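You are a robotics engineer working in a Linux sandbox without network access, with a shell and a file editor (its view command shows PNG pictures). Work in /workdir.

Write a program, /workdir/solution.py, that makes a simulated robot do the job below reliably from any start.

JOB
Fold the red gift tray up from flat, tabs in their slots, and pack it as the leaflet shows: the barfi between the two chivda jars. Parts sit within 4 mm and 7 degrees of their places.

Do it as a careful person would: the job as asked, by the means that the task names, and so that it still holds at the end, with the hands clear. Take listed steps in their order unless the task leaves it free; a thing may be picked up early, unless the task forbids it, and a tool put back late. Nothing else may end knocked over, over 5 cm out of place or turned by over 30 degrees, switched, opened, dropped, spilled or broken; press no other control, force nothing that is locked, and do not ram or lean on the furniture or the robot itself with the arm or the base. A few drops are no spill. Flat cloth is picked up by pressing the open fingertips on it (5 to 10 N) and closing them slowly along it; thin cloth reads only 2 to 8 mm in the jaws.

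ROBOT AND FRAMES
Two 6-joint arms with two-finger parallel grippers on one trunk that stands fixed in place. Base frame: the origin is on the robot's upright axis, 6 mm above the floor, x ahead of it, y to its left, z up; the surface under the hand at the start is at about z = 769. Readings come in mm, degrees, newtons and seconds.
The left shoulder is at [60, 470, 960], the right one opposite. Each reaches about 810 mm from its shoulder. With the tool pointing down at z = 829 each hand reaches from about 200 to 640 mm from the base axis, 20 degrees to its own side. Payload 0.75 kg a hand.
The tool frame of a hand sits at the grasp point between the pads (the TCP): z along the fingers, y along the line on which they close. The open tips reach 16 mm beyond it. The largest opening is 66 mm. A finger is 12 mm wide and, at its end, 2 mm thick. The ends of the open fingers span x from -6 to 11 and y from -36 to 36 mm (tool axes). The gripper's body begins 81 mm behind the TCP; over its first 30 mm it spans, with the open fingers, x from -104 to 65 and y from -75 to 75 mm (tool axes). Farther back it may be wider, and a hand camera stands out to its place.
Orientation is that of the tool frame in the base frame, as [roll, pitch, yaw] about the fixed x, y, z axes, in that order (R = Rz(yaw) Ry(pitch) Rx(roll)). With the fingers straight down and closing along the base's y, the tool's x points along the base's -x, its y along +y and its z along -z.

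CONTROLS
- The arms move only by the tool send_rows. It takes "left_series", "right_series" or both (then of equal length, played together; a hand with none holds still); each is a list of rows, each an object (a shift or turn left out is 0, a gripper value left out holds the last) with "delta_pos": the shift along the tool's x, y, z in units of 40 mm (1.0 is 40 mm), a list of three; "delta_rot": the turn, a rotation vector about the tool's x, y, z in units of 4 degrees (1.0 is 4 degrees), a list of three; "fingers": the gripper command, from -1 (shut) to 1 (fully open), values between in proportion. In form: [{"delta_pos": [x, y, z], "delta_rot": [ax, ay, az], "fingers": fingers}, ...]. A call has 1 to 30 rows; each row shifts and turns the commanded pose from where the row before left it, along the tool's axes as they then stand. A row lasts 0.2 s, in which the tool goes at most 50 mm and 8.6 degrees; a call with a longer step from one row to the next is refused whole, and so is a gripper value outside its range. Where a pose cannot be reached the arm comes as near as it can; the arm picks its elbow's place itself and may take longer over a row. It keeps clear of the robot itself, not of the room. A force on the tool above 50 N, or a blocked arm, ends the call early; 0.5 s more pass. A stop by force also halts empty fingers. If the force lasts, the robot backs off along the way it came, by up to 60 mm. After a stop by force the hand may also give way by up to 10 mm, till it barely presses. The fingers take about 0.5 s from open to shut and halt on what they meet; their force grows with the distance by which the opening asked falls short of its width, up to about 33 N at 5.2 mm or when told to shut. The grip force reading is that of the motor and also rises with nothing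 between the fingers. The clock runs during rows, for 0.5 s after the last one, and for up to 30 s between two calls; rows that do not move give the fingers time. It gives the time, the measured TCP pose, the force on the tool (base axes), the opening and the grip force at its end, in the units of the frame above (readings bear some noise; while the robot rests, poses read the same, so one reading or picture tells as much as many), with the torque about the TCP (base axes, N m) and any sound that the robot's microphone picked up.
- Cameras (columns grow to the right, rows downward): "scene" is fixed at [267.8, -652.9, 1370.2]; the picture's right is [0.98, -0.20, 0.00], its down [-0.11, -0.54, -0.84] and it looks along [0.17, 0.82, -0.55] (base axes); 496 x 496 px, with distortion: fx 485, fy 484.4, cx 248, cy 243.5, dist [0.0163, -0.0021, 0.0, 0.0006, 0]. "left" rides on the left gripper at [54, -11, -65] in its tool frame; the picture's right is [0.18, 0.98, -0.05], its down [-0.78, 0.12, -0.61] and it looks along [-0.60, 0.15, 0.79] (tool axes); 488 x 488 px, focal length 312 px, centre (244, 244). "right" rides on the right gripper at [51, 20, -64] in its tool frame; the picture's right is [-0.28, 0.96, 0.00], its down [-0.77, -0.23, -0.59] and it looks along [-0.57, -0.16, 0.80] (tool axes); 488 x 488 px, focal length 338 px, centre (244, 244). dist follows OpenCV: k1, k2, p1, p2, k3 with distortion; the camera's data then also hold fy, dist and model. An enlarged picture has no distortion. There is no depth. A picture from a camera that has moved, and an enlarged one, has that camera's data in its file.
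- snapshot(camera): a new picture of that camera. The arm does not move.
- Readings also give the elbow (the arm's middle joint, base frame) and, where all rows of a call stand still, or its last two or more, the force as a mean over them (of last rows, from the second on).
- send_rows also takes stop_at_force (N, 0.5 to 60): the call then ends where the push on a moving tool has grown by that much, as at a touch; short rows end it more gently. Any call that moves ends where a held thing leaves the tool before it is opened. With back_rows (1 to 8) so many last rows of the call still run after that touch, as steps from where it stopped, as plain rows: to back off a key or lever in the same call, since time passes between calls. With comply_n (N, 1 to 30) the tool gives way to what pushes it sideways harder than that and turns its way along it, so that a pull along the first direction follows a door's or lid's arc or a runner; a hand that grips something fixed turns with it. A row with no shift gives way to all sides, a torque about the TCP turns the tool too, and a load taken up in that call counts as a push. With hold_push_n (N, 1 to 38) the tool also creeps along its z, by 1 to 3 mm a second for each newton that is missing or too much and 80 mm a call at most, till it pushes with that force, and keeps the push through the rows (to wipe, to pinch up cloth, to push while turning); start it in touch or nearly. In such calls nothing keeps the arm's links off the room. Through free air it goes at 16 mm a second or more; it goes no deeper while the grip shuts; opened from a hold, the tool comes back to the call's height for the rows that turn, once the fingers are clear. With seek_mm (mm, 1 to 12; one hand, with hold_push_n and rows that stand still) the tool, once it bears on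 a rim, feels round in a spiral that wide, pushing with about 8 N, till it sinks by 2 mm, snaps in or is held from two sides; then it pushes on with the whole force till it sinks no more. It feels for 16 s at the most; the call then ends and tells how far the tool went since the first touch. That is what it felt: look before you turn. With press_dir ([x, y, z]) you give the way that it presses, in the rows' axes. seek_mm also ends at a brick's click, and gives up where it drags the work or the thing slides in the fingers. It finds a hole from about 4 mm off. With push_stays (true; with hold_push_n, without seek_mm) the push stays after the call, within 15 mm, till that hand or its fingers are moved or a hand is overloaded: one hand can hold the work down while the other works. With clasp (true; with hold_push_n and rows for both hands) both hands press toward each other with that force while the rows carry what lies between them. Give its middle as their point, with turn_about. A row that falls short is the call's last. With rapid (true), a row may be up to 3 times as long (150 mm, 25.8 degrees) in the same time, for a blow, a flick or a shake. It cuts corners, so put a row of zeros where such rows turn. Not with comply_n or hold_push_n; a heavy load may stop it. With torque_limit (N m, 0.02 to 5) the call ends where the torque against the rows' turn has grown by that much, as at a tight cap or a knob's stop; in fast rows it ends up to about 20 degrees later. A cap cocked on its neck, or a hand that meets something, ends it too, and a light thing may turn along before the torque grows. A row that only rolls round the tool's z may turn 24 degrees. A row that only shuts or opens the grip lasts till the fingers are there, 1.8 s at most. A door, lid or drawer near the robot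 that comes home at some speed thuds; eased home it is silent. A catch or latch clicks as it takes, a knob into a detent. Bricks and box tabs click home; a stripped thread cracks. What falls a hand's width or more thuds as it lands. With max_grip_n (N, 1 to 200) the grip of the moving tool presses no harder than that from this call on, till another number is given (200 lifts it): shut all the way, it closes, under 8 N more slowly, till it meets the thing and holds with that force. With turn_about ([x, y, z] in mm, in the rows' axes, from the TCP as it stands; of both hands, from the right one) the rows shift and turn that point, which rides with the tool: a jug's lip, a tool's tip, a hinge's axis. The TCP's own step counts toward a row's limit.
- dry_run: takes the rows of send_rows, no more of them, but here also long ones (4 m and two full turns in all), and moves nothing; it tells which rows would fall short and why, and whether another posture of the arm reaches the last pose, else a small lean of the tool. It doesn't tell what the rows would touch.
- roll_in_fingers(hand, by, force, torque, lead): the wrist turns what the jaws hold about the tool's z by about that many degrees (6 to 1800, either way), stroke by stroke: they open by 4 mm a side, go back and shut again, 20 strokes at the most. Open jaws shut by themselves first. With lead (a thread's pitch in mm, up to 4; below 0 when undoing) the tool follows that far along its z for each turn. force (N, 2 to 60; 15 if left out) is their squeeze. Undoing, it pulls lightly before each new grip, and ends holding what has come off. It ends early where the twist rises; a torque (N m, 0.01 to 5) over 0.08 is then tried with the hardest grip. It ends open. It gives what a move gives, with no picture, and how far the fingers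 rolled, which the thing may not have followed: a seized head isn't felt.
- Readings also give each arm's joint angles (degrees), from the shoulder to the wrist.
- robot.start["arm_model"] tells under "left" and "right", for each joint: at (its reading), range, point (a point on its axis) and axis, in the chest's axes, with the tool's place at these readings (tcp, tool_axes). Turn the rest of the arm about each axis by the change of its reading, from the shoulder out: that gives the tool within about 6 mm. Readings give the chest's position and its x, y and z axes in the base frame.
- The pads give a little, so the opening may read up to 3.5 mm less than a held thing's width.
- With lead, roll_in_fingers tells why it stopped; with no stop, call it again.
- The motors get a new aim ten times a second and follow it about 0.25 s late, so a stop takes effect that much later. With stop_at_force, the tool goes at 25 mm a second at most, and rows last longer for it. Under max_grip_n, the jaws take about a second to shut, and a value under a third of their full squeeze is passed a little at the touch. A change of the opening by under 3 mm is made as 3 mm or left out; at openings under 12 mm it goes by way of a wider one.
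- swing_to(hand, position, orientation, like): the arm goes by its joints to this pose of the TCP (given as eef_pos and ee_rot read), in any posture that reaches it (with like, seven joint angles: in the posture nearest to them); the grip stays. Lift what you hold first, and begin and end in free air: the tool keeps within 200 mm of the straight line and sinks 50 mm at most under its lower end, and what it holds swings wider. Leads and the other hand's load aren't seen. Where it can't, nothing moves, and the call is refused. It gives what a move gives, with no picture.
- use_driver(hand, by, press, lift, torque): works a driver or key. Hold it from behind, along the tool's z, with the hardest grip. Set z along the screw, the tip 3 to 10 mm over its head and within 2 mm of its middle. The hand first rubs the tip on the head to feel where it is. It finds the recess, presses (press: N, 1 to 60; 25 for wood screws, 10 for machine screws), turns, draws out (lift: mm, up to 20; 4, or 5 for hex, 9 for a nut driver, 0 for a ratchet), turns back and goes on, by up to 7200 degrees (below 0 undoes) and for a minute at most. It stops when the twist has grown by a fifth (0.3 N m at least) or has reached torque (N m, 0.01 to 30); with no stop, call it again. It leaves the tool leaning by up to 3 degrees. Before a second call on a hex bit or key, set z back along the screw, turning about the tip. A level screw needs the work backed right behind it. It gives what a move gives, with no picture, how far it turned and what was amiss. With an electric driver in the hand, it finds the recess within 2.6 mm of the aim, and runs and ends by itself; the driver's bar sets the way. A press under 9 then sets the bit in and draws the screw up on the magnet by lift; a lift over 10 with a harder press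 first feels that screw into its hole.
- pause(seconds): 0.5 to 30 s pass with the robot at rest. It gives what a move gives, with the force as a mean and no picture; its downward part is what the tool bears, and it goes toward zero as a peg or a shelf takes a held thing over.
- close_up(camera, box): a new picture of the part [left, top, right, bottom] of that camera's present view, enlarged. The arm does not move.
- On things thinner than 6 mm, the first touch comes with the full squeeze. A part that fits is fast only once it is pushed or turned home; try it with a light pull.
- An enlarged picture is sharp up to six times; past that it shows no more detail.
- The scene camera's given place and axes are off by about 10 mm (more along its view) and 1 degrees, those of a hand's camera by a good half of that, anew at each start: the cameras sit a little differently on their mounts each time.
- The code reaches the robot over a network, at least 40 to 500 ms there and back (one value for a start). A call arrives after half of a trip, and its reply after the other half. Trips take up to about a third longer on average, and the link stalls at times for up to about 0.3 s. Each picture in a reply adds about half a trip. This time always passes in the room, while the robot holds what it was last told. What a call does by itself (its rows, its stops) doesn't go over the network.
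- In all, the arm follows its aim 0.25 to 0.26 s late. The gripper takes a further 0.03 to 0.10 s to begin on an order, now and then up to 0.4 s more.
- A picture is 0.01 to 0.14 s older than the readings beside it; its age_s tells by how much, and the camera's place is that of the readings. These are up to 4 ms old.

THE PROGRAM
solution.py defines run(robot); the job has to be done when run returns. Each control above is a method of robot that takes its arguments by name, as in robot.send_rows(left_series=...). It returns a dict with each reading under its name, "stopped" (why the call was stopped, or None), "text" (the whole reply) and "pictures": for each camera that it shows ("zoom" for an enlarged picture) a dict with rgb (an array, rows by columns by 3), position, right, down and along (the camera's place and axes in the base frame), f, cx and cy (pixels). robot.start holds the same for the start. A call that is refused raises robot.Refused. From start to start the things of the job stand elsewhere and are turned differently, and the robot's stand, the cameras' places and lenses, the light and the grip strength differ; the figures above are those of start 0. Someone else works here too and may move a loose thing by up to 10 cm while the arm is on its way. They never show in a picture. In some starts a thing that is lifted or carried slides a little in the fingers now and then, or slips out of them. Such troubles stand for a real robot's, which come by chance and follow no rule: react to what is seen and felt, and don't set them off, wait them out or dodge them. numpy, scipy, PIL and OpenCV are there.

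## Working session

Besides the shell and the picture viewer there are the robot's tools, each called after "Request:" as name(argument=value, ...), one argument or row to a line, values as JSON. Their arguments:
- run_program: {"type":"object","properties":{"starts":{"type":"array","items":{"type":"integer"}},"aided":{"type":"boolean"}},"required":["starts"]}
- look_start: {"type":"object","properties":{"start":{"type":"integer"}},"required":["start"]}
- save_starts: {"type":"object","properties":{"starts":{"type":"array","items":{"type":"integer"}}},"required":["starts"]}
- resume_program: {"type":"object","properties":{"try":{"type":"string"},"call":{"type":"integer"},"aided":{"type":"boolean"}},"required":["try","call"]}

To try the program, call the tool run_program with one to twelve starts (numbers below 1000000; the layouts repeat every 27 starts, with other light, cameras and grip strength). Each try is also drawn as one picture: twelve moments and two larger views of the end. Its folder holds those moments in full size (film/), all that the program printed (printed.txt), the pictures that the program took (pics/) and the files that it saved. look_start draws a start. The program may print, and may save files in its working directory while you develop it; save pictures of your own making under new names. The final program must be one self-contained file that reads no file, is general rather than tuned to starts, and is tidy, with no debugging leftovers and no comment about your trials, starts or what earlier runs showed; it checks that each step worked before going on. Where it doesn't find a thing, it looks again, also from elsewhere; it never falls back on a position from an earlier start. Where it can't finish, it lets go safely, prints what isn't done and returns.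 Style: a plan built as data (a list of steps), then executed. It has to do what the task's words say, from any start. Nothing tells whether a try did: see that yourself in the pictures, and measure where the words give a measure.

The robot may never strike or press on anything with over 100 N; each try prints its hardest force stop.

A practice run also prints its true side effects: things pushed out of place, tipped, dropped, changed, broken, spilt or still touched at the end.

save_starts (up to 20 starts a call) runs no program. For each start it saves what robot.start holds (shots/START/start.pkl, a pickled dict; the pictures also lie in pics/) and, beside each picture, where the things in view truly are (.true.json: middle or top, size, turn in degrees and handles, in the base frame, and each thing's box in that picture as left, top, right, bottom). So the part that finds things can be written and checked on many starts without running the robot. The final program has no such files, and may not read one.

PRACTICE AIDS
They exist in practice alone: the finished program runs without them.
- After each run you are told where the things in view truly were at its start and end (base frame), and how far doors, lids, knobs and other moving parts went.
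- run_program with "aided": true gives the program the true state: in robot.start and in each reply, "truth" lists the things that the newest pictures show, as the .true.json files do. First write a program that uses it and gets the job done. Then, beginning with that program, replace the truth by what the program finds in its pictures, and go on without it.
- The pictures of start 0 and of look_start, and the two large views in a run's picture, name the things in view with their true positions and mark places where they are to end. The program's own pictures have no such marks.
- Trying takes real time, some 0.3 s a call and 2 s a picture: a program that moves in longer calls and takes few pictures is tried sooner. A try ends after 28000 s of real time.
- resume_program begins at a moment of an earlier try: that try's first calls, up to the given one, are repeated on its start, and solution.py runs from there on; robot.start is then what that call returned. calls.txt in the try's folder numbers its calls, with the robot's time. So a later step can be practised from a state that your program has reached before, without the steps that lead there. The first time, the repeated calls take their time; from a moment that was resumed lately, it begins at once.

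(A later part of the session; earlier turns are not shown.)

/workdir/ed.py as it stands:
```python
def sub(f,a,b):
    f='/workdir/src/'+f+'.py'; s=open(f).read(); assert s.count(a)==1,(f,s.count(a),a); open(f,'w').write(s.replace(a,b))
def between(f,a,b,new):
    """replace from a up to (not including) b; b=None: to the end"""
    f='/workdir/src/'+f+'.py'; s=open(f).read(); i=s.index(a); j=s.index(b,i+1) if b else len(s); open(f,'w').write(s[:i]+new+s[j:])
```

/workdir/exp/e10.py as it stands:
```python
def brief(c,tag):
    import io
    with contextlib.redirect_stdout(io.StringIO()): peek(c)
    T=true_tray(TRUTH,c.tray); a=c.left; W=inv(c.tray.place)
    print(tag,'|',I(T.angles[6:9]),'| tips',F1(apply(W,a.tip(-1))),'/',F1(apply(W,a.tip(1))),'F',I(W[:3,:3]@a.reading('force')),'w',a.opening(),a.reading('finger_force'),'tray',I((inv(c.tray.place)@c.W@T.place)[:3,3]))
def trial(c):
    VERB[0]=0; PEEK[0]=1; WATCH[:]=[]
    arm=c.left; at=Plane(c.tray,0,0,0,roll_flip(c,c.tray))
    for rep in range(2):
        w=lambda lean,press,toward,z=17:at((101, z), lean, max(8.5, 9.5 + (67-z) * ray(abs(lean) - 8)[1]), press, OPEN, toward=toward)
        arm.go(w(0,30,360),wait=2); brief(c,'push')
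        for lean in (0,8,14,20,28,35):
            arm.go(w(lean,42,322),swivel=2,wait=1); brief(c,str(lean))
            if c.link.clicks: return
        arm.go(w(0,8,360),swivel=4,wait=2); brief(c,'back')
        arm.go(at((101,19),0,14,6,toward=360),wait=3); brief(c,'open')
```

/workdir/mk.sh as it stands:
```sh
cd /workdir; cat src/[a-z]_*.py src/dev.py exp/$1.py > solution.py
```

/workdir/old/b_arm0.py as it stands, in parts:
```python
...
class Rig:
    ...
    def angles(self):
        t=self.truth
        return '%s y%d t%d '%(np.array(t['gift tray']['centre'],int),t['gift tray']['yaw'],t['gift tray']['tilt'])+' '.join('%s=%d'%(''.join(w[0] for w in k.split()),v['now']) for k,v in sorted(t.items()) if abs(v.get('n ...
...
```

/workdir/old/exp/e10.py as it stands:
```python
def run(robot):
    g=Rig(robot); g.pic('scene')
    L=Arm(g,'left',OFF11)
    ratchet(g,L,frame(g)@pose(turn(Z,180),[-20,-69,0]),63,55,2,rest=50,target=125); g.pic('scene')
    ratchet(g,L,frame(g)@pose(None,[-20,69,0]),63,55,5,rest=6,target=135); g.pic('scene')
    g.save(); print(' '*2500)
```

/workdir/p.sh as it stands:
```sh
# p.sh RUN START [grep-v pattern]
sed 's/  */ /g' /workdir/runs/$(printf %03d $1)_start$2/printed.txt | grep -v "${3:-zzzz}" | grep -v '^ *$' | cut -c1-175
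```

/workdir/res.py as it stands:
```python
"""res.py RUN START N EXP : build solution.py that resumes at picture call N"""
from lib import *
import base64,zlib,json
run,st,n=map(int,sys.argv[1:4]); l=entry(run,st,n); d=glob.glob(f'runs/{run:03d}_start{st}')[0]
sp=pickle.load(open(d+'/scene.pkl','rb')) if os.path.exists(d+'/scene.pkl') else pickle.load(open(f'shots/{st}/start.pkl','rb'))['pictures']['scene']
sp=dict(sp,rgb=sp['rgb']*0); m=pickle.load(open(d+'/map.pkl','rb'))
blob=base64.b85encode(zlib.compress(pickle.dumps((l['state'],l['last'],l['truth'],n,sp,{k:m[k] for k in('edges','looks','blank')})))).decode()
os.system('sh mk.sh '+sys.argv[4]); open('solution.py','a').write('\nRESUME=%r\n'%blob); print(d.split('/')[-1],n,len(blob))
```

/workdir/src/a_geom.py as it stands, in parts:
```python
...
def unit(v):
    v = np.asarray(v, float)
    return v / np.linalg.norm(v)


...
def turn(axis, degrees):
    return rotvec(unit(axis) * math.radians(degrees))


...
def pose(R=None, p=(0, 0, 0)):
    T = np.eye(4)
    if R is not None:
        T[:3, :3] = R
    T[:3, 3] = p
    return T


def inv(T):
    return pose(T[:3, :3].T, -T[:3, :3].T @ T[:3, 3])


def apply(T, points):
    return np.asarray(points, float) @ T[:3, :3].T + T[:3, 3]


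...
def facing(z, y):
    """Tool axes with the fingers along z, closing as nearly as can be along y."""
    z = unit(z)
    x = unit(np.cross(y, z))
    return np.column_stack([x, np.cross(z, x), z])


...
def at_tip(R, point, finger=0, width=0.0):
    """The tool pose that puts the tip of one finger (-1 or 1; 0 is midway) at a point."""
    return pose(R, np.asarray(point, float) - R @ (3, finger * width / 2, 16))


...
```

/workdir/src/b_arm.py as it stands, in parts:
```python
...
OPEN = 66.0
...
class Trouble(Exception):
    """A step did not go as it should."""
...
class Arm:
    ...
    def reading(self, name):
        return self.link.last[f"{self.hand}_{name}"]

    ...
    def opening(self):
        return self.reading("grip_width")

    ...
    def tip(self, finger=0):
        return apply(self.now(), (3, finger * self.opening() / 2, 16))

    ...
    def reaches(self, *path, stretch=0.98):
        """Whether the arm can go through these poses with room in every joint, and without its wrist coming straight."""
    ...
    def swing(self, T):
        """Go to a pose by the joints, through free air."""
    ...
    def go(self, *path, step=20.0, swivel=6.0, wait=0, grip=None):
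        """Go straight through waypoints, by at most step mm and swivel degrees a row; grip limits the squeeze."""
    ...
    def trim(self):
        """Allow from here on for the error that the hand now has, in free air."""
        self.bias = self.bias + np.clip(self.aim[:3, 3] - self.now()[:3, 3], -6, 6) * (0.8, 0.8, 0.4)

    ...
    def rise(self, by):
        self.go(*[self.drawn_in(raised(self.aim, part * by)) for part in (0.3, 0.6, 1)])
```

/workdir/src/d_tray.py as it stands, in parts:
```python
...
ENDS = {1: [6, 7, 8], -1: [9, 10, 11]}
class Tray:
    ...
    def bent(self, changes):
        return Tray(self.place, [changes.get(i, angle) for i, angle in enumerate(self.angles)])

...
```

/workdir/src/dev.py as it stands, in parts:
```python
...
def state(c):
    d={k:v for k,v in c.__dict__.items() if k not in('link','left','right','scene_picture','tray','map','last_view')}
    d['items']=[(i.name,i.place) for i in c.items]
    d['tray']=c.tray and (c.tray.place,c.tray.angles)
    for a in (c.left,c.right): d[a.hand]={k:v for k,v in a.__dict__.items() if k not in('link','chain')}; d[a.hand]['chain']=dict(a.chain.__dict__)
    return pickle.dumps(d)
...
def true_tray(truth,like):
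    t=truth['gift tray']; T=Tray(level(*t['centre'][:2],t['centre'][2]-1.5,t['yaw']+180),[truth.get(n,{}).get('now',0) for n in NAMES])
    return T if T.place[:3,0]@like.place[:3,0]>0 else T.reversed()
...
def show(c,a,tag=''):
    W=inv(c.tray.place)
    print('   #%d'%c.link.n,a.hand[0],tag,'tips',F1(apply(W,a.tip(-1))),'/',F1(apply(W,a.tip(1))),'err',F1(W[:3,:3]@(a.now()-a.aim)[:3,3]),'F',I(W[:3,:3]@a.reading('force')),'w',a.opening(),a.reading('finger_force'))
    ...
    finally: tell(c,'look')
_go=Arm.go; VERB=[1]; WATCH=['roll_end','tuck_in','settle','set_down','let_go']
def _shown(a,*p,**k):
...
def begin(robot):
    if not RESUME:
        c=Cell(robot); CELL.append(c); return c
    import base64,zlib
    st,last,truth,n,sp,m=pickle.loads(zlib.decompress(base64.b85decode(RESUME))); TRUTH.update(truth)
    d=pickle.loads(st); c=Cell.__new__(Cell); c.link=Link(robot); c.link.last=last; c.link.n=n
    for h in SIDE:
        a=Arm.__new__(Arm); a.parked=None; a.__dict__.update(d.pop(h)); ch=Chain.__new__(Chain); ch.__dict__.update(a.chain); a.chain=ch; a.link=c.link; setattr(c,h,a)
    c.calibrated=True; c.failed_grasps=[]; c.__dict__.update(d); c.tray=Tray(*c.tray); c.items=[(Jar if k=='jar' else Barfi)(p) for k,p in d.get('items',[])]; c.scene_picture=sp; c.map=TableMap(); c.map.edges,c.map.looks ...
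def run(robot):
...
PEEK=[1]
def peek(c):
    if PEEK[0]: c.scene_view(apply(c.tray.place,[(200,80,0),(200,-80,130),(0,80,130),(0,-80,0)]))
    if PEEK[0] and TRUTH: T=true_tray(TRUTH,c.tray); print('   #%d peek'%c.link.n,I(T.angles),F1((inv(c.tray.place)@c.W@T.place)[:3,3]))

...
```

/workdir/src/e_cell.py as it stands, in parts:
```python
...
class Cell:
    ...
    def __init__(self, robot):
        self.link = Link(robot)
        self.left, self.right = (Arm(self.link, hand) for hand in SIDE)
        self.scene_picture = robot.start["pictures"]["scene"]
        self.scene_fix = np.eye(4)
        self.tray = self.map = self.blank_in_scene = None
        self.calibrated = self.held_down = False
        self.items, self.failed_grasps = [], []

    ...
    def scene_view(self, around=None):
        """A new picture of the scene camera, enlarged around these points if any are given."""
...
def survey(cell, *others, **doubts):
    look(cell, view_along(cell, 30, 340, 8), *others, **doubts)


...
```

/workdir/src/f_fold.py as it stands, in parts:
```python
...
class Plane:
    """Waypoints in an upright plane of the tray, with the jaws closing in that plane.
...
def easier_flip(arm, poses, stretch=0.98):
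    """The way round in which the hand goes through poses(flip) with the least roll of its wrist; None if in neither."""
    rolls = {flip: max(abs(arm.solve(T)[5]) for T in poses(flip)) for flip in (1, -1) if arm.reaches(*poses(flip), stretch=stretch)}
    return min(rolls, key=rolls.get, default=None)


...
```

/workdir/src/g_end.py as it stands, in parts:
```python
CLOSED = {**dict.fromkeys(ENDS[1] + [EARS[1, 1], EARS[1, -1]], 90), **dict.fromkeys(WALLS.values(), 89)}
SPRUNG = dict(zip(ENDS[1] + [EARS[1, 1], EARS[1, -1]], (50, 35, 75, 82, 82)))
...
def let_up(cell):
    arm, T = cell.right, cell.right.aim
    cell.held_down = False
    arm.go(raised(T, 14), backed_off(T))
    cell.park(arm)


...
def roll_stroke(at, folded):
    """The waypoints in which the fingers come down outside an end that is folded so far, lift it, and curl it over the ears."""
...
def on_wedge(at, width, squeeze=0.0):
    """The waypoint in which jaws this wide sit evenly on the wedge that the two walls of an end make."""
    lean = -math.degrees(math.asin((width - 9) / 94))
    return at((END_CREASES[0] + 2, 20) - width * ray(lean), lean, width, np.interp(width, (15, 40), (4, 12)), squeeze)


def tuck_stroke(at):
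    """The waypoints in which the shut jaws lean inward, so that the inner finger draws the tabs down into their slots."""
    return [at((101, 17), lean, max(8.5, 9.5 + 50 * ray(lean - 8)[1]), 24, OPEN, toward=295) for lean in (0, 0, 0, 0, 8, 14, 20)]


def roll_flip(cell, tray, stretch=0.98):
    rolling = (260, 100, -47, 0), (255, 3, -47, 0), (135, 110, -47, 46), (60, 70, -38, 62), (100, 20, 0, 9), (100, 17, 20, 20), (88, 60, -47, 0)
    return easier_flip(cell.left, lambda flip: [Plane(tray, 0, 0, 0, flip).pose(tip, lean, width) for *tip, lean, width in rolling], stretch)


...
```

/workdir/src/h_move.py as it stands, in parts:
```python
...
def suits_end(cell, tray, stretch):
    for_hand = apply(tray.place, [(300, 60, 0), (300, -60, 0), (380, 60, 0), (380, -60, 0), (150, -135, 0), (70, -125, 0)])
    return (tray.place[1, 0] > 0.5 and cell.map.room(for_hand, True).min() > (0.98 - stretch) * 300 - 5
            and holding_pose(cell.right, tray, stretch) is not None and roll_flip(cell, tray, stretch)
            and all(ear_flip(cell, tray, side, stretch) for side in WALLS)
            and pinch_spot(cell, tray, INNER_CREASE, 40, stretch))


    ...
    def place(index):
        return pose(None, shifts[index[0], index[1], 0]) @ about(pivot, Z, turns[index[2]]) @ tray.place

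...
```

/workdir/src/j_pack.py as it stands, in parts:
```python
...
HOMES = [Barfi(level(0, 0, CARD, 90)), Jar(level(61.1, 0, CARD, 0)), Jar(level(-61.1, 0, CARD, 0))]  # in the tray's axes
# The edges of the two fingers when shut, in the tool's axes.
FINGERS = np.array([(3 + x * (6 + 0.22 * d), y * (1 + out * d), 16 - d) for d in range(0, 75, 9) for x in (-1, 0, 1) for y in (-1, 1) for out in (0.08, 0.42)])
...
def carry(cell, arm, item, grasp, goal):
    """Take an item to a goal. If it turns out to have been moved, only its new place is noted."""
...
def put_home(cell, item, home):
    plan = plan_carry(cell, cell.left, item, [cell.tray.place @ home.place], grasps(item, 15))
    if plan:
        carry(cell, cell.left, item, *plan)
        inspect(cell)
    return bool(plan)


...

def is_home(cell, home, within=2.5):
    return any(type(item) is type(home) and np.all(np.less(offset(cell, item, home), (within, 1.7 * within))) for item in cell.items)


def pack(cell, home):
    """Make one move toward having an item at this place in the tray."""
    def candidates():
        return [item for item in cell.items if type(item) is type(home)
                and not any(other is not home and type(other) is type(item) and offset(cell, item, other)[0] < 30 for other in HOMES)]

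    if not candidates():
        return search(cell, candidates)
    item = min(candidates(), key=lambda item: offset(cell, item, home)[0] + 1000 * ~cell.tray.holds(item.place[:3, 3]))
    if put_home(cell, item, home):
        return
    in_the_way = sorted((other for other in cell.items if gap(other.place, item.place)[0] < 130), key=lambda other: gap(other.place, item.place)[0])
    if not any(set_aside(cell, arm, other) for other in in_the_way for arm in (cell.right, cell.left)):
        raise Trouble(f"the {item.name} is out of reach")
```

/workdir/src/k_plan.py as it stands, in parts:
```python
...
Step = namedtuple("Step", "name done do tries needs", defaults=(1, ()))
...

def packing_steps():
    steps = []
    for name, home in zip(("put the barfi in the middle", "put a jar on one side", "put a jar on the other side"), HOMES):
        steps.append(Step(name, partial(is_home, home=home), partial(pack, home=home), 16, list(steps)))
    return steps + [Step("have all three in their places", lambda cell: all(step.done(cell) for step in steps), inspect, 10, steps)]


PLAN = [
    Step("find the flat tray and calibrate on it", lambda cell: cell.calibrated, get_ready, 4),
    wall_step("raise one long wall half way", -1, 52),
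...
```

```bash
cd /workdir && sed -n '1,/tray.,I/p' exp/e10.py >> src/dev.py && cat > exp/e11.py <<'EOF'
def tips_at(tray,flip,side):
    def tips(inner, outer, lean=12.0, push=(6, 0, 0)):
        inner = np.multiply((100 - 0.45 * lean, *inner), (1, side, 1))
        across = np.multiply(outer, (1, side, 1)) - inner
        width, down = np.linalg.norm(across), turn(Y, -lean) @ -Z
        R = facing(down - (down @ across) * across / width ** 2, flip * across)
        return tray.place @ at_tip(R, inner, -flip, width), width, tray.place[:3, :3] @ push
    return tips
def climb(tips): return [tips((0, 24), (148, 0, 24), 0), tips((2, 29), (141, 38, 40), 6), tips((6, 35), (122, 50, 68), 10),
             tips((8, 35), (115, 53, 78)), tips((8, 35), (102, 54, 78))]
def trial(c):
    VERB[0]=0; PEEK[0]=1; WATCH[:]=[]
    arm=c.left; flip=roll_flip(c,c.tray)
    ok=[s for s in (-1,1) if arm.reaches(*[w[0] for w in climb(tips_at(c.tray,flip,s))])]; print(flip,ok)
    tips=tips_at(c.tray,flip,ok[0])
    for w in climb(tips):
        arm.go(w,step=6,swivel=5); brief(c,'climb')
    for push in (12,16,20,24):
        for press in (0,8,16,24,32):
            arm.go(tips((8,28+4*(press==0)),(102,56,68+4*(press==0)),push=(push,0,-press)),swivel=2,wait=2); brief(c,'%d %d'%(push,press))
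        if c.link.clicks: break
EOF
python3 res.py 78 3 230 e11
```

```text
078_start3 230 57572
```

Request:
resume_program(
  try="078_start3",
  call=230,
  aided=true,
)

```text
start 3: the program ran to its end; ended at 460 s after 40 calls; force stops 0; side effects: gift right side is still touched; gift left roll is still touched; gift left inner is still touched; gift front is still touched; picture: runs/080_start3/film.png
truly, at the start (base frame, mm): gift tray middle [374.0, 204.0, 729.0], turned -81.0 degrees; barfi pack middle [502.0, -153.0, 754.0], turned -178.0 degrees; chivda jar middle [320.0, -140.0, 764.0], turned 36.0 degrees; chivda jar middle [393.0, -166.0, 764.0], turned -110.0 degrees; gift tray right outer wall middle [397.0, 66.0, 729.0], turned to 0.0 degrees (shut 90.0, open 0.0); gift tray back wall middle [474.0, 220.0, 729.0], turned to 0.0 degrees (shut 90.0, open 0.0); gift tray front wall middle [275.0, 187.0, 729.0], turned to 0.0 degrees (shut 90.0, open 0.0); gift tray right back ear middle [494.0, 86.0, 729.0], turned to 0.0 degrees (shut 90.0, open 0.0); gift tray right wall top middle [403.0, 31.0, 729.0], turned to 0.0 degrees (shut 90.0, open 0.0); gift tray right front ear middle [299.0, 53.0, 729.0], turned to 0.0 degrees (shut 90.0, open 0.0); snack board middle [395.0, -151.0, 733.0], turned -95.0 degrees; gift tray right inner wall middle [408.0, -3.0, 729.0], turned to 0.0 degrees (shut 90.0, open 0.0); gift tray left outer wall middle [352.0, 342.0, 729.0], turned to 0.0 degrees (shut 90.0, open 0.0); gift tray left back ear middle [450.0, 354.0, 729.0], turned to 0.0 degrees (shut 90.0, open 0.0); gift tray left front ear middle [254.0, 322.0, 729.0], turned to 0.0 degrees (shut 90.0, open 0.0); gift tray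 left wall top middle [346.0, 376.0, 729.0], turned to 0.0 degrees (shut 90.0, open 0.0)
truly, at the end (base frame, mm): gift tray middle [393.0, 222.0, 729.0], turned -91.0 degrees; barfi pack middle [502.0, -153.0, 754.0], turned -178.0 degrees; chivda jar middle [320.0, -140.0, 764.0], turned 36.0 degrees; chivda jar middle [393.0, -166.0, 764.0], turned -110.0 degrees; gift tray right outer wall middle [390.0, 82.0, 729.0], turned to -0.0 degrees (shut 90.0, open 0.0); gift tray left wall top middle [395.0, 327.0, 793.0], turned to 81.5 degrees (shut 90.0, open 0.0); gift tray left inner wall middle [395.0, 324.0, 762.0], turned to 98.8 degrees (shut 90.0, open 0.0); gift tray left outer wall middle [395.0, 331.0, 761.0], turned to 89.6 degrees (shut 90.0, open 0.0); gift tray left back ear middle [436.0, 326.0, 762.0], turned to 89.6 degrees (shut 90.0, open 0.0); gift tray right wall top middle [389.0, 47.0, 729.0], turned to 0.4 degrees (shut 90.0, open 0.0); gift tray left front ear middle [355.0, 328.0, 762.0], turned to 89.6 degrees (shut 90.0, open 0.0); gift tray right back ear middle [464.0, 85.0, 759.0], turned to -4.6 degrees (shut 90.0, open 0.0); gift tray right front ear middle [314.0, 88.0, 759.0], turned to -7.3 degrees (shut 90.0, open 0.0); gift tray right inner wall middle [389.0, 13.0, 730.0], turned to 0.1 degrees (shut 90.0, open 0.0); gift tray back wall middle [465.0, 221.0, 761.0], turned to 84.8 degrees (shut 90.0, open 0.0); gift tray front wall middle [321.0, 224.0, 761.0], turned to 84.8 degrees (shut 90.0, open 0.0)
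truly, parts that move: gift tray right outer wall turns from 90 (shut) to 0 (open) degrees: 0 at the start, 0 to 3.9 on the way, -0 at the end; gift tray back wall turns from 90 (shut) to 0 (open) degrees: 0 at the start, 0 to 84.8 on the way, 84.8 at the end; gift tray front wall turns from 90 (shut) to 0 (open) degrees: 0 at the start, 0 to 84.8 on the way, 84.8 at the end; gift tray right back ear turns from 90 (shut) to 0 (open) degrees: 0 at the start, -4.6 to 0 on the way, -4.6 at the end; gift tray right wall top turns from 90 (shut) to 0 (open) degrees: 0 at the start, 0 to 0.4 on the way, 0.4 at the end; gift tray right front ear turns from 90 (shut) to 0 (open) degrees: 0 at the start, -7.4 to 0 on the way, -7.3 at the end; gift tray right inner wall turns from 90 (shut) to 0 (open) degrees: 0 at the start, 0 to 0.1 on the way, 0.1 at the end; gift tray left outer wall turns from 90 (shut) to 0 (open) degrees: 0 at the start, 0 to 90.5 on the way, 89.6 at the end
```

```bash
cd /workdir && sh p.sh 80 3
```

```text
1 [-1, 1]
climb | 90 54 124 | tips 98.4 0.5 24.2 / 147.9 0.2 24.3 F -10 -8 -7 w 49.5 4.6 tray -1 -1 4
climb | 90 59 121 | tips 95.9 1.9 27.6 / 139.4 -33.8 38.5 F -5 8 2 w 57.3 3.3 tray -1 -1 6
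climb | 90 59 120 | tips 94.0 1.3 31.5 / 121.3 -43.1 64.3 F -8 3 1 w 61.6 3.6 tray -1 -1 8
climb | 90 59 120 | tips 95.2 -6.3 33.8 / 116.4 -51.1 77.2 F -6 -1 3 w 65.9 1.0 tray -1 -2 0
climb | 90 59 120 | tips 94.8 -5.1 34.2 / 104.0 -52.6 78.9 F -10 -5 -6 w 65.9 1.1 tray -1 -2 0
12 0 | 90 60 120 | tips 95.0 -6.9 33.8 / 104.3 -54.5 74.4 F -12 4 -4 w 63.2 1.9 tray -1 -2 0
12 8 | 90 60 119 | tips 94.7 -5.7 28.7 / 104.1 -53.6 68.8 F -9 7 13 w 63.2 1.3 tray -1 -2 0
12 16 | 90 62 118 | tips 94.4 -5.3 27.8 / 104.1 -53.7 68.5 F -13 0 17 w 64.0 4.2 tray -1 -2 0
12 24 | 90 65 115 | tips 94.5 -3.8 26.8 / 104.0 -53.4 67.9 F -10 0 21 w 65.1 8.2 tray -1 -2 0
12 32 | 90 71 109 | tips 94.2 -3.4 26.0 / 104.0 -53.8 67.4 F -9 -2 26 w 65.9 9.5 tray -1 -2 0
16 0 | 90 72 108 | tips 95.4 -3.6 30.3 / 105.4 -52.3 70.6 F -16 1 -7 w 64.0 2.6 tray 0 -1 1
16 8 | 90 72 108 | tips 96.0 -3.4 27.8 / 106.7 -51.6 67.9 F -13 5 14 w 63.6 2.5 tray 0 -1 0
16 16 | 90 72 108 | tips 95.9 -3.6 27.4 / 106.5 -51.7 67.6 F -13 4 17 w 63.6 2.0 tray 0 -1 0
16 24 | 90 73 107 | tips 95.8 -2.7 26.9 / 106.6 -51.5 67.5 F -15 1 23 w 64.4 5.3 tray 0 -1 0
16 32 | 90 79 101 | tips 95.4 -2.0 25.8 / 106.4 -51.5 66.6 F -15 -1 26 w 65.1 6.9 tray 0 -1 0
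 HEARD click, click
20 0 | 90 80 100 | tips 96.8 -1.9 29.5 / 108.0 -50.5 69.6 F -21 -1 -9 w 64.0 4.0 tray 1 0 1
20 8 | 90 80 100 | tips 97.6 -1.7 27.5 / 109.0 -49.8 67.5 F -15 7 15 w 63.6 1.8 tray 1 0 0
20 16 | 90 80 100 | tips 97.5 -0.9 25.6 / 109.2 -50.7 67.1 F -17 3 15 w 65.9 9.4 tray 1 0 0
20 24 | 90 81 100 | tips 97.4 -1.1 25.5 / 109.2 -50.6 66.7 F -17 2 23 w 65.5 9.0 tray 1 0 0
20 32 | 90 81 99 | tips 97.3 -1.2 25.3 / 109.1 -50.7 66.5 F -16 0 27 w 65.5 9.3 tray 1 0 0
```

```bash
cd /workdir && cp src/g_end.py old/g_end_tuck.py && cat > /tmp/e.py <<'EOF'
import sys; sys.path.insert(0,'/workdir')
from ed import *
between('g_end','def tuck_stroke',None,'''def forked(tray, way, inner, outer, lean=16.0, push=6.0, press=0.0):
    """The waypoint with the two fingertips at these points of the tray, and the hand leaning inward."""
    flip, side = way
    inner, outer = np.multiply((inner, outer), (1, side, 1))
    across, down = unit(outer - inner), turn(Y, -lean) @ -Z
    width, R = np.linalg.norm(outer - inner), facing(down - (down @ across) * across, flip * across)
    return tray.place @ at_tip(R, inner, -flip, width), width, tray.place[:3, :3] @ (push, 0, -press)


def climb_stroke(tray, way):
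    """The waypoints in which one fingertip keeps the inner wall tucked in, while the other climbs round onto the rim."""
    return [forked(tray, way, *row) for row in (((100, 0, 23), (148, 0, 23), 0), ((97, 2, 28), (141, 38, 39), 7), ((95, 6, 33), (122, 50, 66), 13),
                                                ((94, 9, 34), (114, 54, 77)), ((94, 9, 34), (99, 56, 77)))]


def roll_way(cell, tray, stretch=0.98):
    """The way round in which the left hand can close the end, and the side to which it then turns; None if there is none."""
    def poses(flip):
        rolling = (260, 100, -47, 0), (255, 3, -47, 0), (135, 110, -47, 46), (60, 70, -38, 62)
        return [Plane(tray, 0, 0, 0, flip).pose(tip, lean, width) for *tip, lean, width in rolling] + [w[0] for w in climb_stroke(tray, (flip, side))[::2]]

    for side in (-1, 1):
        flip = easier_flip(cell.left, poses, stretch)
        if flip:
            return flip, side
    return None


def double_over(arm, at):
    """Squeeze the two walls of a curled end together, each time drawing the ears a little further down between them."""
    for _ in range(16):
        arm.go(on_wedge(at, min(arm.opening() + 4, OPEN - 4)), wait=2)
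        arm.go(on_wedge(at, arm.opening(), OPEN), step=2, wait=8)
        if arm.opening() < 13:
            break
    if not 5 < arm.opening() < 22:
        raise Trouble("the end did not double over")


def seat(cell, way):
    """Push the inner wall in with one fingertip and press the rim with the other until the tabs click, and then once more."""
    arm, clicks, offset = cell.left, cell.link.clicks, 3.0
    wall = 95.0
    for push in (14, 18, 18, 22, 22, 22):
        latched = cell.link.clicks > clicks
        push = 6 if latched else push
        arm.go(forked(cell.tray, way, (wall, 9, 33), (wall + offset, 58, 73), push=push), swivel=2, wait=2)
        wall, rim = (apply(inv(cell.tray.place), arm.tip(finger))[0] for finger in (-way[0], way[0]))
        offset += wall + 6 - rim
        arm.go(forked(cell.tray, way, (wall, 9, 33), (wall + offset, 58, 73), push=push))
        for press in (8, *range(22, 50, 5)):
            arm.go(forked(cell.tray, way, (wall, 9, 31), (wall + offset, 60, 67), push=push, press=press), swivel=2, wait=1)
            if np.linalg.norm(arm.reading("force")) > 38:
                break
        brief(cell, 'seat %d %d' % (push, press))  # DEV
        if latched:
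            break
    arm.go(forked(cell.tray, way, (wall, 9, 31), (wall + offset, 57, 73), push=0), forked(cell.tray, way, (wall - 12, 9, 36), (wall - 8, 57, 78), push=0))
    arm.rise(70)


def roll_end(cell):
    arm, before, way = cell.left, cell.tray, roll_way(cell, cell.tray)
    if way is None:
        raise Trouble("the end flap is out of reach")
    at = Plane(before, 0, 0, 0, way[0])
    under, lift, curl = roll_stroke(at, before.angles[ENDS[1]])
    arm.swing(under[0][0])
    arm.go(under[1], step=12, grip=200)
    arm.trim()
    arm.go(*under[2:], step=4)
    arm.go(*lift)
    arm.go(*curl, step=5, swivel=3)
    brief(cell, 'curled')  # DEV
    cell.tray = before.bent(SPRUNG)
    double_over(arm, at)
    brief(cell, 'doubled')  # DEV
    arm.go(*climb_stroke(before, way), step=6, swivel=5)
    brief(cell, 'climbed')  # DEV
    seat(cell, way)
    let_up(cell)
    survey(cell, before.bent(CLOSED), before)
''')
sub('h_move','roll_flip(cell, tray, stretch)','roll_way(cell, tray, stretch)')
sub('dev',"""    with contextlib.redirect_stdout(io.StringIO()): peek(c)
    T=true_tray(TRUTH,c.tray); a=c.left; W=inv(c.tray.place)
    print(tag,""","""    a=c.left; W=inv(c.tray.place)
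    if not TRUTH: return show(c,a,tag)
    c.scene_view(apply(c.tray.place,[(200,80,0),(200,-80,130),(0,80,130),(0,-80,0)]))
    T=true_tray(TRUTH,c.tray)
    print('#%d'%c.link.n,tag,""")
sub('dev',"WATCH=['roll_end','tuck_in','settle','set_down','let_go']","WATCH=['settle','set_down','let_go']")
EOF
python3 /tmp/e.py; cat > exp/e11.py <<'EOF'
def trial(c):
    VERB[0]=0; WATCH[:]=['seat']
    way=roll_way(c,c.tray); print(way)
    c.left.go(*climb_stroke(c.tray, way), step=6, swivel=5); brief(c,'climbed')
    seat(c,way); brief(c,'end')
EOF
python3 res.py 78 3 230 e11; cat t12.py | head -30
```

```text
078_start3 230 57572
from lib import *
ims=[]
for s in (7,8,12,22,25,19):
    log=load(66,s)
    for l in log[-5:]:
        c=cell_of(l); v=view_of(l,c); tr=l['truth']['jars']['all']+[l['truth']['barfi pack']]
        DEBUG.clear(); t0=time.time(); items=notice(c,v); out=[]
        for it in items:
            t=min((t for t in tr if it.name in t['name']),key=lambda t:np.linalg.norm(apply(c.W,t['centre'])-it.place[:3,3]))
            e=it.place[:3,3]+it.height/2*Z-apply(c.W,t['centre'])
            out.append(it.name[0]+' '+I(e)+(' yaw %.1f'%((heading(it.place[:3,0])-t['yaw']-heading(c.W[:3,0])+90)%180-90) if it.name=='barfi' else ''))
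        print(s,l['cam'][0],'%.1fs'%(time.time()-t0),' | '.join(out),'||',' '.join('%d%s'%(100*d[0],'-jb'[int(d[1])]) for d in DEBUG))
```

Request:
resume_program(
  try="078_start3",
  call=230,
  aided=true,
)

```text
start 3: the program ran to its end; ended at 457 s after 25 calls; force stops 0; side effects: gift right side is still touched; picture: runs/081_start3/film.png
truly, at the start (base frame, mm): gift tray middle [374.0, 204.0, 729.0], turned -81.0 degrees; barfi pack middle [502.0, -153.0, 754.0], turned -178.0 degrees; chivda jar middle [320.0, -140.0, 764.0], turned 36.0 degrees; chivda jar middle [393.0, -166.0, 764.0], turned -110.0 degrees; gift tray right outer wall middle [397.0, 66.0, 729.0], turned to 0.0 degrees (shut 90.0, open 0.0); gift tray back wall middle [474.0, 220.0, 729.0], turned to 0.0 degrees (shut 90.0, open 0.0); gift tray front wall middle [275.0, 187.0, 729.0], turned to 0.0 degrees (shut 90.0, open 0.0); gift tray right back ear middle [494.0, 86.0, 729.0], turned to 0.0 degrees (shut 90.0, open 0.0); gift tray right wall top middle [403.0, 31.0, 729.0], turned to 0.0 degrees (shut 90.0, open 0.0); gift tray right front ear middle [299.0, 53.0, 729.0], turned to 0.0 degrees (shut 90.0, open 0.0); snack board middle [395.0, -151.0, 733.0], turned -95.0 degrees; gift tray right inner wall middle [408.0, -3.0, 729.0], turned to 0.0 degrees (shut 90.0, open 0.0); gift tray left outer wall middle [352.0, 342.0, 729.0], turned to 0.0 degrees (shut 90.0, open 0.0); gift tray left back ear middle [450.0, 354.0, 729.0], turned to 0.0 degrees (shut 90.0, open 0.0); gift tray left front ear middle [254.0, 322.0, 729.0], turned to 0.0 degrees (shut 90.0, open 0.0); gift tray left wall top middle [346.0, 376.0, 729.0], turned to 0.0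 degrees (shut 90.0, open 0.0)
truly, at the end (base frame, mm): gift tray middle [394.0, 220.0, 729.0], turned -92.0 degrees; barfi pack middle [502.0, -153.0, 754.0], turned -178.0 degrees; chivda jar middle [320.0, -140.0, 764.0], turned 36.0 degrees; chivda jar middle [393.0, -166.0, 764.0], turned -110.0 degrees; gift tray right outer wall middle [390.0, 80.0, 729.0], turned to -0.0 degrees (shut 90.0, open 0.0); gift tray right wall top middle [389.0, 45.0, 729.0], turned to 0.2 degrees (shut 90.0, open 0.0); gift tray right back ear middle [463.0, 82.0, 759.0], turned to -4.2 degrees (shut 90.0, open 0.0); gift tray right front ear middle [316.0, 86.0, 759.0], turned to -7.4 degrees (shut 90.0, open 0.0); gift tray right inner wall middle [388.0, 11.0, 729.0], turned to 0.1 degrees (shut 90.0, open 0.0); gift tray left wall top middle [397.0, 325.0, 792.0], turned to 93.7 degrees (shut 90.0, open 0.0); gift tray left back ear middle [436.0, 324.0, 761.0], turned to 89.6 degrees (shut 90.0, open 0.0); gift tray left inner wall middle [396.0, 322.0, 761.0], turned to 85.6 degrees (shut 90.0, open 0.0); gift tray left outer wall middle [397.0, 329.0, 761.0], turned to 89.6 degrees (shut 90.0, open 0.0); gift tray left front ear middle [357.0, 326.0, 761.0], turned to 89.6 degrees (shut 90.0, open 0.0); gift tray back wall middle [464.0, 218.0, 761.0], turned to 87.2 degrees (shut 90.0, open 0.0); gift tray front wall middle [323.0, 222.0, 761.0], turned to 87.2 degrees (shut 90.0, open 0.0)
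truly, parts that move: gift tray right outer wall turns from 90 (shut) to 0 (open) degrees: 0 at the start, 0 to 0 on the way, -0 at the end; gift tray back wall turns from 90 (shut) to 0 (open) degrees: 0 at the start, 0 to 87.2 on the way, 87.2 at the end; gift tray front wall turns from 90 (shut) to 0 (open) degrees: 0 at the start, 0 to 87.2 on the way, 87.2 at the end; gift tray right back ear turns from 90 (shut) to 0 (open) degrees: 0 at the start, -4.2 to 0 on the way, -4.2 at the end; gift tray right wall top turns from 90 (shut) to 0 (open) degrees: 0 at the start, 0 to 0.2 on the way, 0.2 at the end; gift tray right front ear turns from 90 (shut) to 0 (open) degrees: 0 at the start, -7.4 to 0 on the way, -7.4 at the end; gift tray right inner wall turns from 90 (shut) to 0 (open) degrees: 0 at the start, 0 to 0.1 on the way, 0.1 at the end; gift tray left outer wall turns from 90 (shut) to 0 (open) degrees: 0 at the start, 0 to 90.4 on the way, 89.6 at the end
```

```bash
cd /workdir && sh p.sh 81 3
```

```text
(1, -1)
#232 climbed | 90 59 120 | tips 94.9 -6.7 33.6 / 101.7 -54.7 77.6 F -10 -5 -6 w 65.5 1.0 tray -1 -1 0
 #233 l seat tips 95.2 -6.0 33.7 / 100.1 -56.2 75.5 err 1.1 2.2 1.6 F -17 -4 -8 w 65.5 0.3
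 #234 l seat tips 95.3 -6.3 34.2 / 101.7 -56.7 76.2 err 1.1 1.8 2.2 F -8 7 2 w 65.9 1.2
 #235 l seat tips 95.2 -6.1 32.2 / 101.7 -57.4 68.6 err 1.0 2.4 1.5 F -12 4 1 w 63.2 0.4
 #236 l seat tips 95.0 -4.9 30.7 / 101.7 -57.4 67.8 err 1.0 3.0 0.4 F -15 -3 18 w 64.7 6.5
 #237 l seat tips 95.0 -4.8 30.4 / 101.6 -57.5 67.4 err 1.0 3.0 0.1 F -13 -1 23 w 64.7 6.7
 #238 l seat tips 94.8 -4.5 30.2 / 101.5 -57.5 67.3 err 0.8 3.1 -0.0 F -14 -2 26 w 65.1 7.5
 #239 l seat tips 94.5 -4.0 29.7 / 101.3 -57.5 66.9 err 0.6 3.3 -0.5 F -13 -3 30 w 65.5 8.9
 #240 l seat tips 93.9 -3.8 28.7 / 101.0 -57.3 65.7 err 0.2 3.5 -1.5 F -13 -5 34 w 65.5 8.8
 HEARD click, click
 #241 l seat tips 93.5 -3.2 27.4 / 100.8 -57.4 64.3 err -0.0 3.7 -2.8 F -11 -4 34 w 65.9 9.9
#242 seat 14 47 | 90 91 90 | tips 93.5 -3.2 27.4 / 100.8 -57.4 64.3 F -11 -4 34 w 65.9 9.9 tray -1 -1 0
 #243 l seat tips 95.1 -6.2 30.6 / 99.9 -55.1 70.4 err 0.1 2.7 -2.4 F -8 -3 0 w 63.2 0.2
 #244 l seat tips 94.8 -7.5 33.3 / 100.9 -56.0 73.4 err 0.0 1.7 0.3 F 0 4 2 w 63.2 0.1
 #245 l seat tips 94.9 -4.7 29.6 / 101.6 -56.2 65.6 err 0.4 3.8 -1.3 F -4 2 -2 w 63.2 0.5
 #246 l seat tips 94.3 -3.8 28.5 / 101.5 -56.4 65.0 err 0.2 4.1 -2.1 F -5 0 19 w 64.4 5.1
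 #247 l seat tips 94.1 -3.6 27.9 / 101.4 -56.5 64.5 err 0.1 4.2 -2.6 F -7 -2 23 w 64.7 6.7
 #248 l seat tips 93.9 -2.9 27.6 / 101.3 -56.5 64.5 err -0.1 4.5 -2.7 F -6 -1 26 w 65.5 7.3
 #249 l seat tips 93.6 -2.9 27.4 / 101.1 -56.5 64.3 err -0.3 4.5 -2.9 F -6 -2 32 w 65.5 8.6
 #250 l seat tips 93.5 -2.5 27.3 / 101.2 -56.5 64.3 err -0.3 4.6 -2.9 F -4 0 34 w 65.9 10.3
 #251 l seat tips 93.3 -2.5 27.2 / 101.2 -56.5 64.2 err -0.4 4.6 -3.0 F -6 -4 38 w 65.9 9.8
#252 seat 6 47 | 90 95 85 | tips 93.3 -2.5 27.2 / 101.2 -56.5 64.2 F -6 -4 38 w 65.9 9.8 tray -1 -1 0
 #253 l seat tips 81.4 -9.5 37.0 / 85.5 -56.7 78.8 err -1.7 -0.1 0.9 F 0 1 -5 w 63.2 0.0
#255 end | 90 94 86 | tips 81.3 -9.7 107.3 / 85.5 -56.8 149.2 F 0 -1 -6 w 63.2 0.0 tray -1 -1 0
```

```bash
cd /workdir && cat > /tmp/e.py <<'EOF'
import sys; sys.path.insert(0,'/workdir')
from ed import *
between('j_pack','def is_home','def pack(','''def is_home(cell, home, within=LEEWAY):
    return any(type(item) is type(home) and np.all(np.less(offset(cell, item, home), (within, 1.7 * within))) for item in cell.items)


def is_well_placed(cell, home):
    """An item is to begin with some of its leeway to spare, though less is asked of it with each try."""
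    return is_home(cell, home, min(LEEWAY, 1.8 + 0.25 * cell.placings.count(home)))


''')
sub('j_pack',"# The edges of the two fingers","LEEWAY = 3.3  # of the 4 mm allowed; the rest is for the error of measurement\n# The edges of the two fingers")
sub('j_pack',"""        carry(cell, cell.left, item, *plan)
""","""        carry(cell, cell.left, item, *plan)
        cell.placings.append(home)
""")
sub('e_cell',"self.items, self.failed_grasps = [], []","self.items, self.failed_grasps, self.placings = [], [], []")
sub('dev',"c.failed_grasps=[];","c.failed_grasps=[]; c.placings=[];")
sub('dev',"'tray','map','last_view')","'tray','map','last_view','placings')")
between('k_plan','def packing_steps','PLAN = [','''def packing_steps():
    steps, kept = [], []
    for name, home in zip(("put the barfi in the middle", "put a jar on one side", "put a jar on the other side"), HOMES):
        steps.append(Step(name, partial(is_well_placed, home=home), partial(pack, home=home), 16, list(kept)))
        kept.append(steps[-1]._replace(done=partial(is_home, home=home)))
    return steps + [Step("have all three in their places", lambda cell: all(step.done(cell) for step in kept), inspect, 10, kept)]


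''')
EOF
python3 /tmp/e.py; cat src/i_item.py | head -60; cat > s.sh <<'EOF'
# s.sh RUN : terse summary of every start of a run
for d in /workdir/runs/$(printf %03d $1)_start*; do echo "== $(basename $d)"; sed 's/  */ /g' $d/printed.txt | grep 'Trouble\|FAIL\|Not done\|folded and packed\| seat \|doubled\| at #' | grep -v ' l seat' | sed 's/| tips.* F / F /; s/Trouble while trying to/T:/' | cut -c1-170; grep seen $d/printed.txt | tail -1 | cut -c1-150; done
EOF
sh mk.sh e8
```

```text
# ---------------------------------------------------------------- the sweets

BOARD = 10.5  # thickness of the board on which they wait
RING = np.array([(*ray(a), 0) for a in range(0, 360, 10)])


class Item:
    """A thing to be packed; place is the pose of the middle of its base, and turns are those that leave it the same."""

    def __init__(self, place):
        self.place = place

    def like(self, place):
        """Its place, turned as nearly as can be like another."""
        return min((self.place @ level(0, 0, 0, yaw) for yaw in self.turns), key=lambda turned: gap(turned, place)[1])


class Barfi(Item):
    name, width, height, squeeze = "barfi", 45.0, 32.0, 6
    hull = np.array([(x, y, z) for x in (-45, 45) for y in (-22.5, 22.5) for z in (0, 32)])
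    turns = (0, 180)
    holds = [((x, 0, 16), tilt) for x in (0, -14, 14, -28, 28) for tilt in (0, -10, 10, -20, 20)]

    def distance(self, points):
        p = apply(inv(self.place), points)
        return np.maximum((np.abs(p[..., :2]) - self.hull[-1, :2]).max(-1), p[..., 2] - self.height)


class Jar(Item):
    name, width, height, squeeze = "jar", 52.0, 51.0, 12
    hull = np.vstack([26 * RING, 26 * RING + 51 * Z])
    turns = range(0, 360, 15)
    holds = [((0, 0, 31), 0)]

    def distance(self, points):
        p = points - self.place[:3, 3]
        return np.maximum(np.linalg.norm(p[..., :2], axis=-1) - self.width / 2, p[..., 2] - self.height)


def sight_jars(view, floors):
    """The jars that stand in a view. They are told by their round edges, since a lid may glare white."""
    smooth = cv2.GaussianBlur(np.float32(view.rgb), (0, 0), 1.0)
    dy, dx = np.gradient(np.log(smooth + 25), axis=(0, 1))
    edges = ((dx + 1j * dy) ** 2).sum(2) / ((dx ** 2 + dy ** 2).sum(2) + 0.04 ** 2)
    yellow, free = np.float32(tint(view.rgb, "yellow")[1]), np.float32(view.free)

    def score(spots):
        near = (view.camera[:3, 3] - spots) @ RING.T > Jar.width / 2
        total = seen = whole = 0
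        for radius, z, weight in ((25.7, 49.7, 1.0 * ~near), (24.7, 50.7, 0.4 * near), (26, 39, 0.4 * near), (24.8, 1, 0.4 * near)):
            pixels = view.project(spots[:, None] + radius * RING + z * Z)
            along = (np.roll(pixels, 1, 1) - np.roll(pixels, -1, 1)) @ (1, 1j) + 1e-9
            shown = weight * sample(free, pixels)
            total = total - (shown * (sample(edges, pixels) * along.conj() / along).real).sum(1)
            seen, whole = seen + shown.sum(1), whole + weight.sum(1)
        return total / np.maximum(seen, 0.6 * whole)

    def share(picture, spot, *rings):
```

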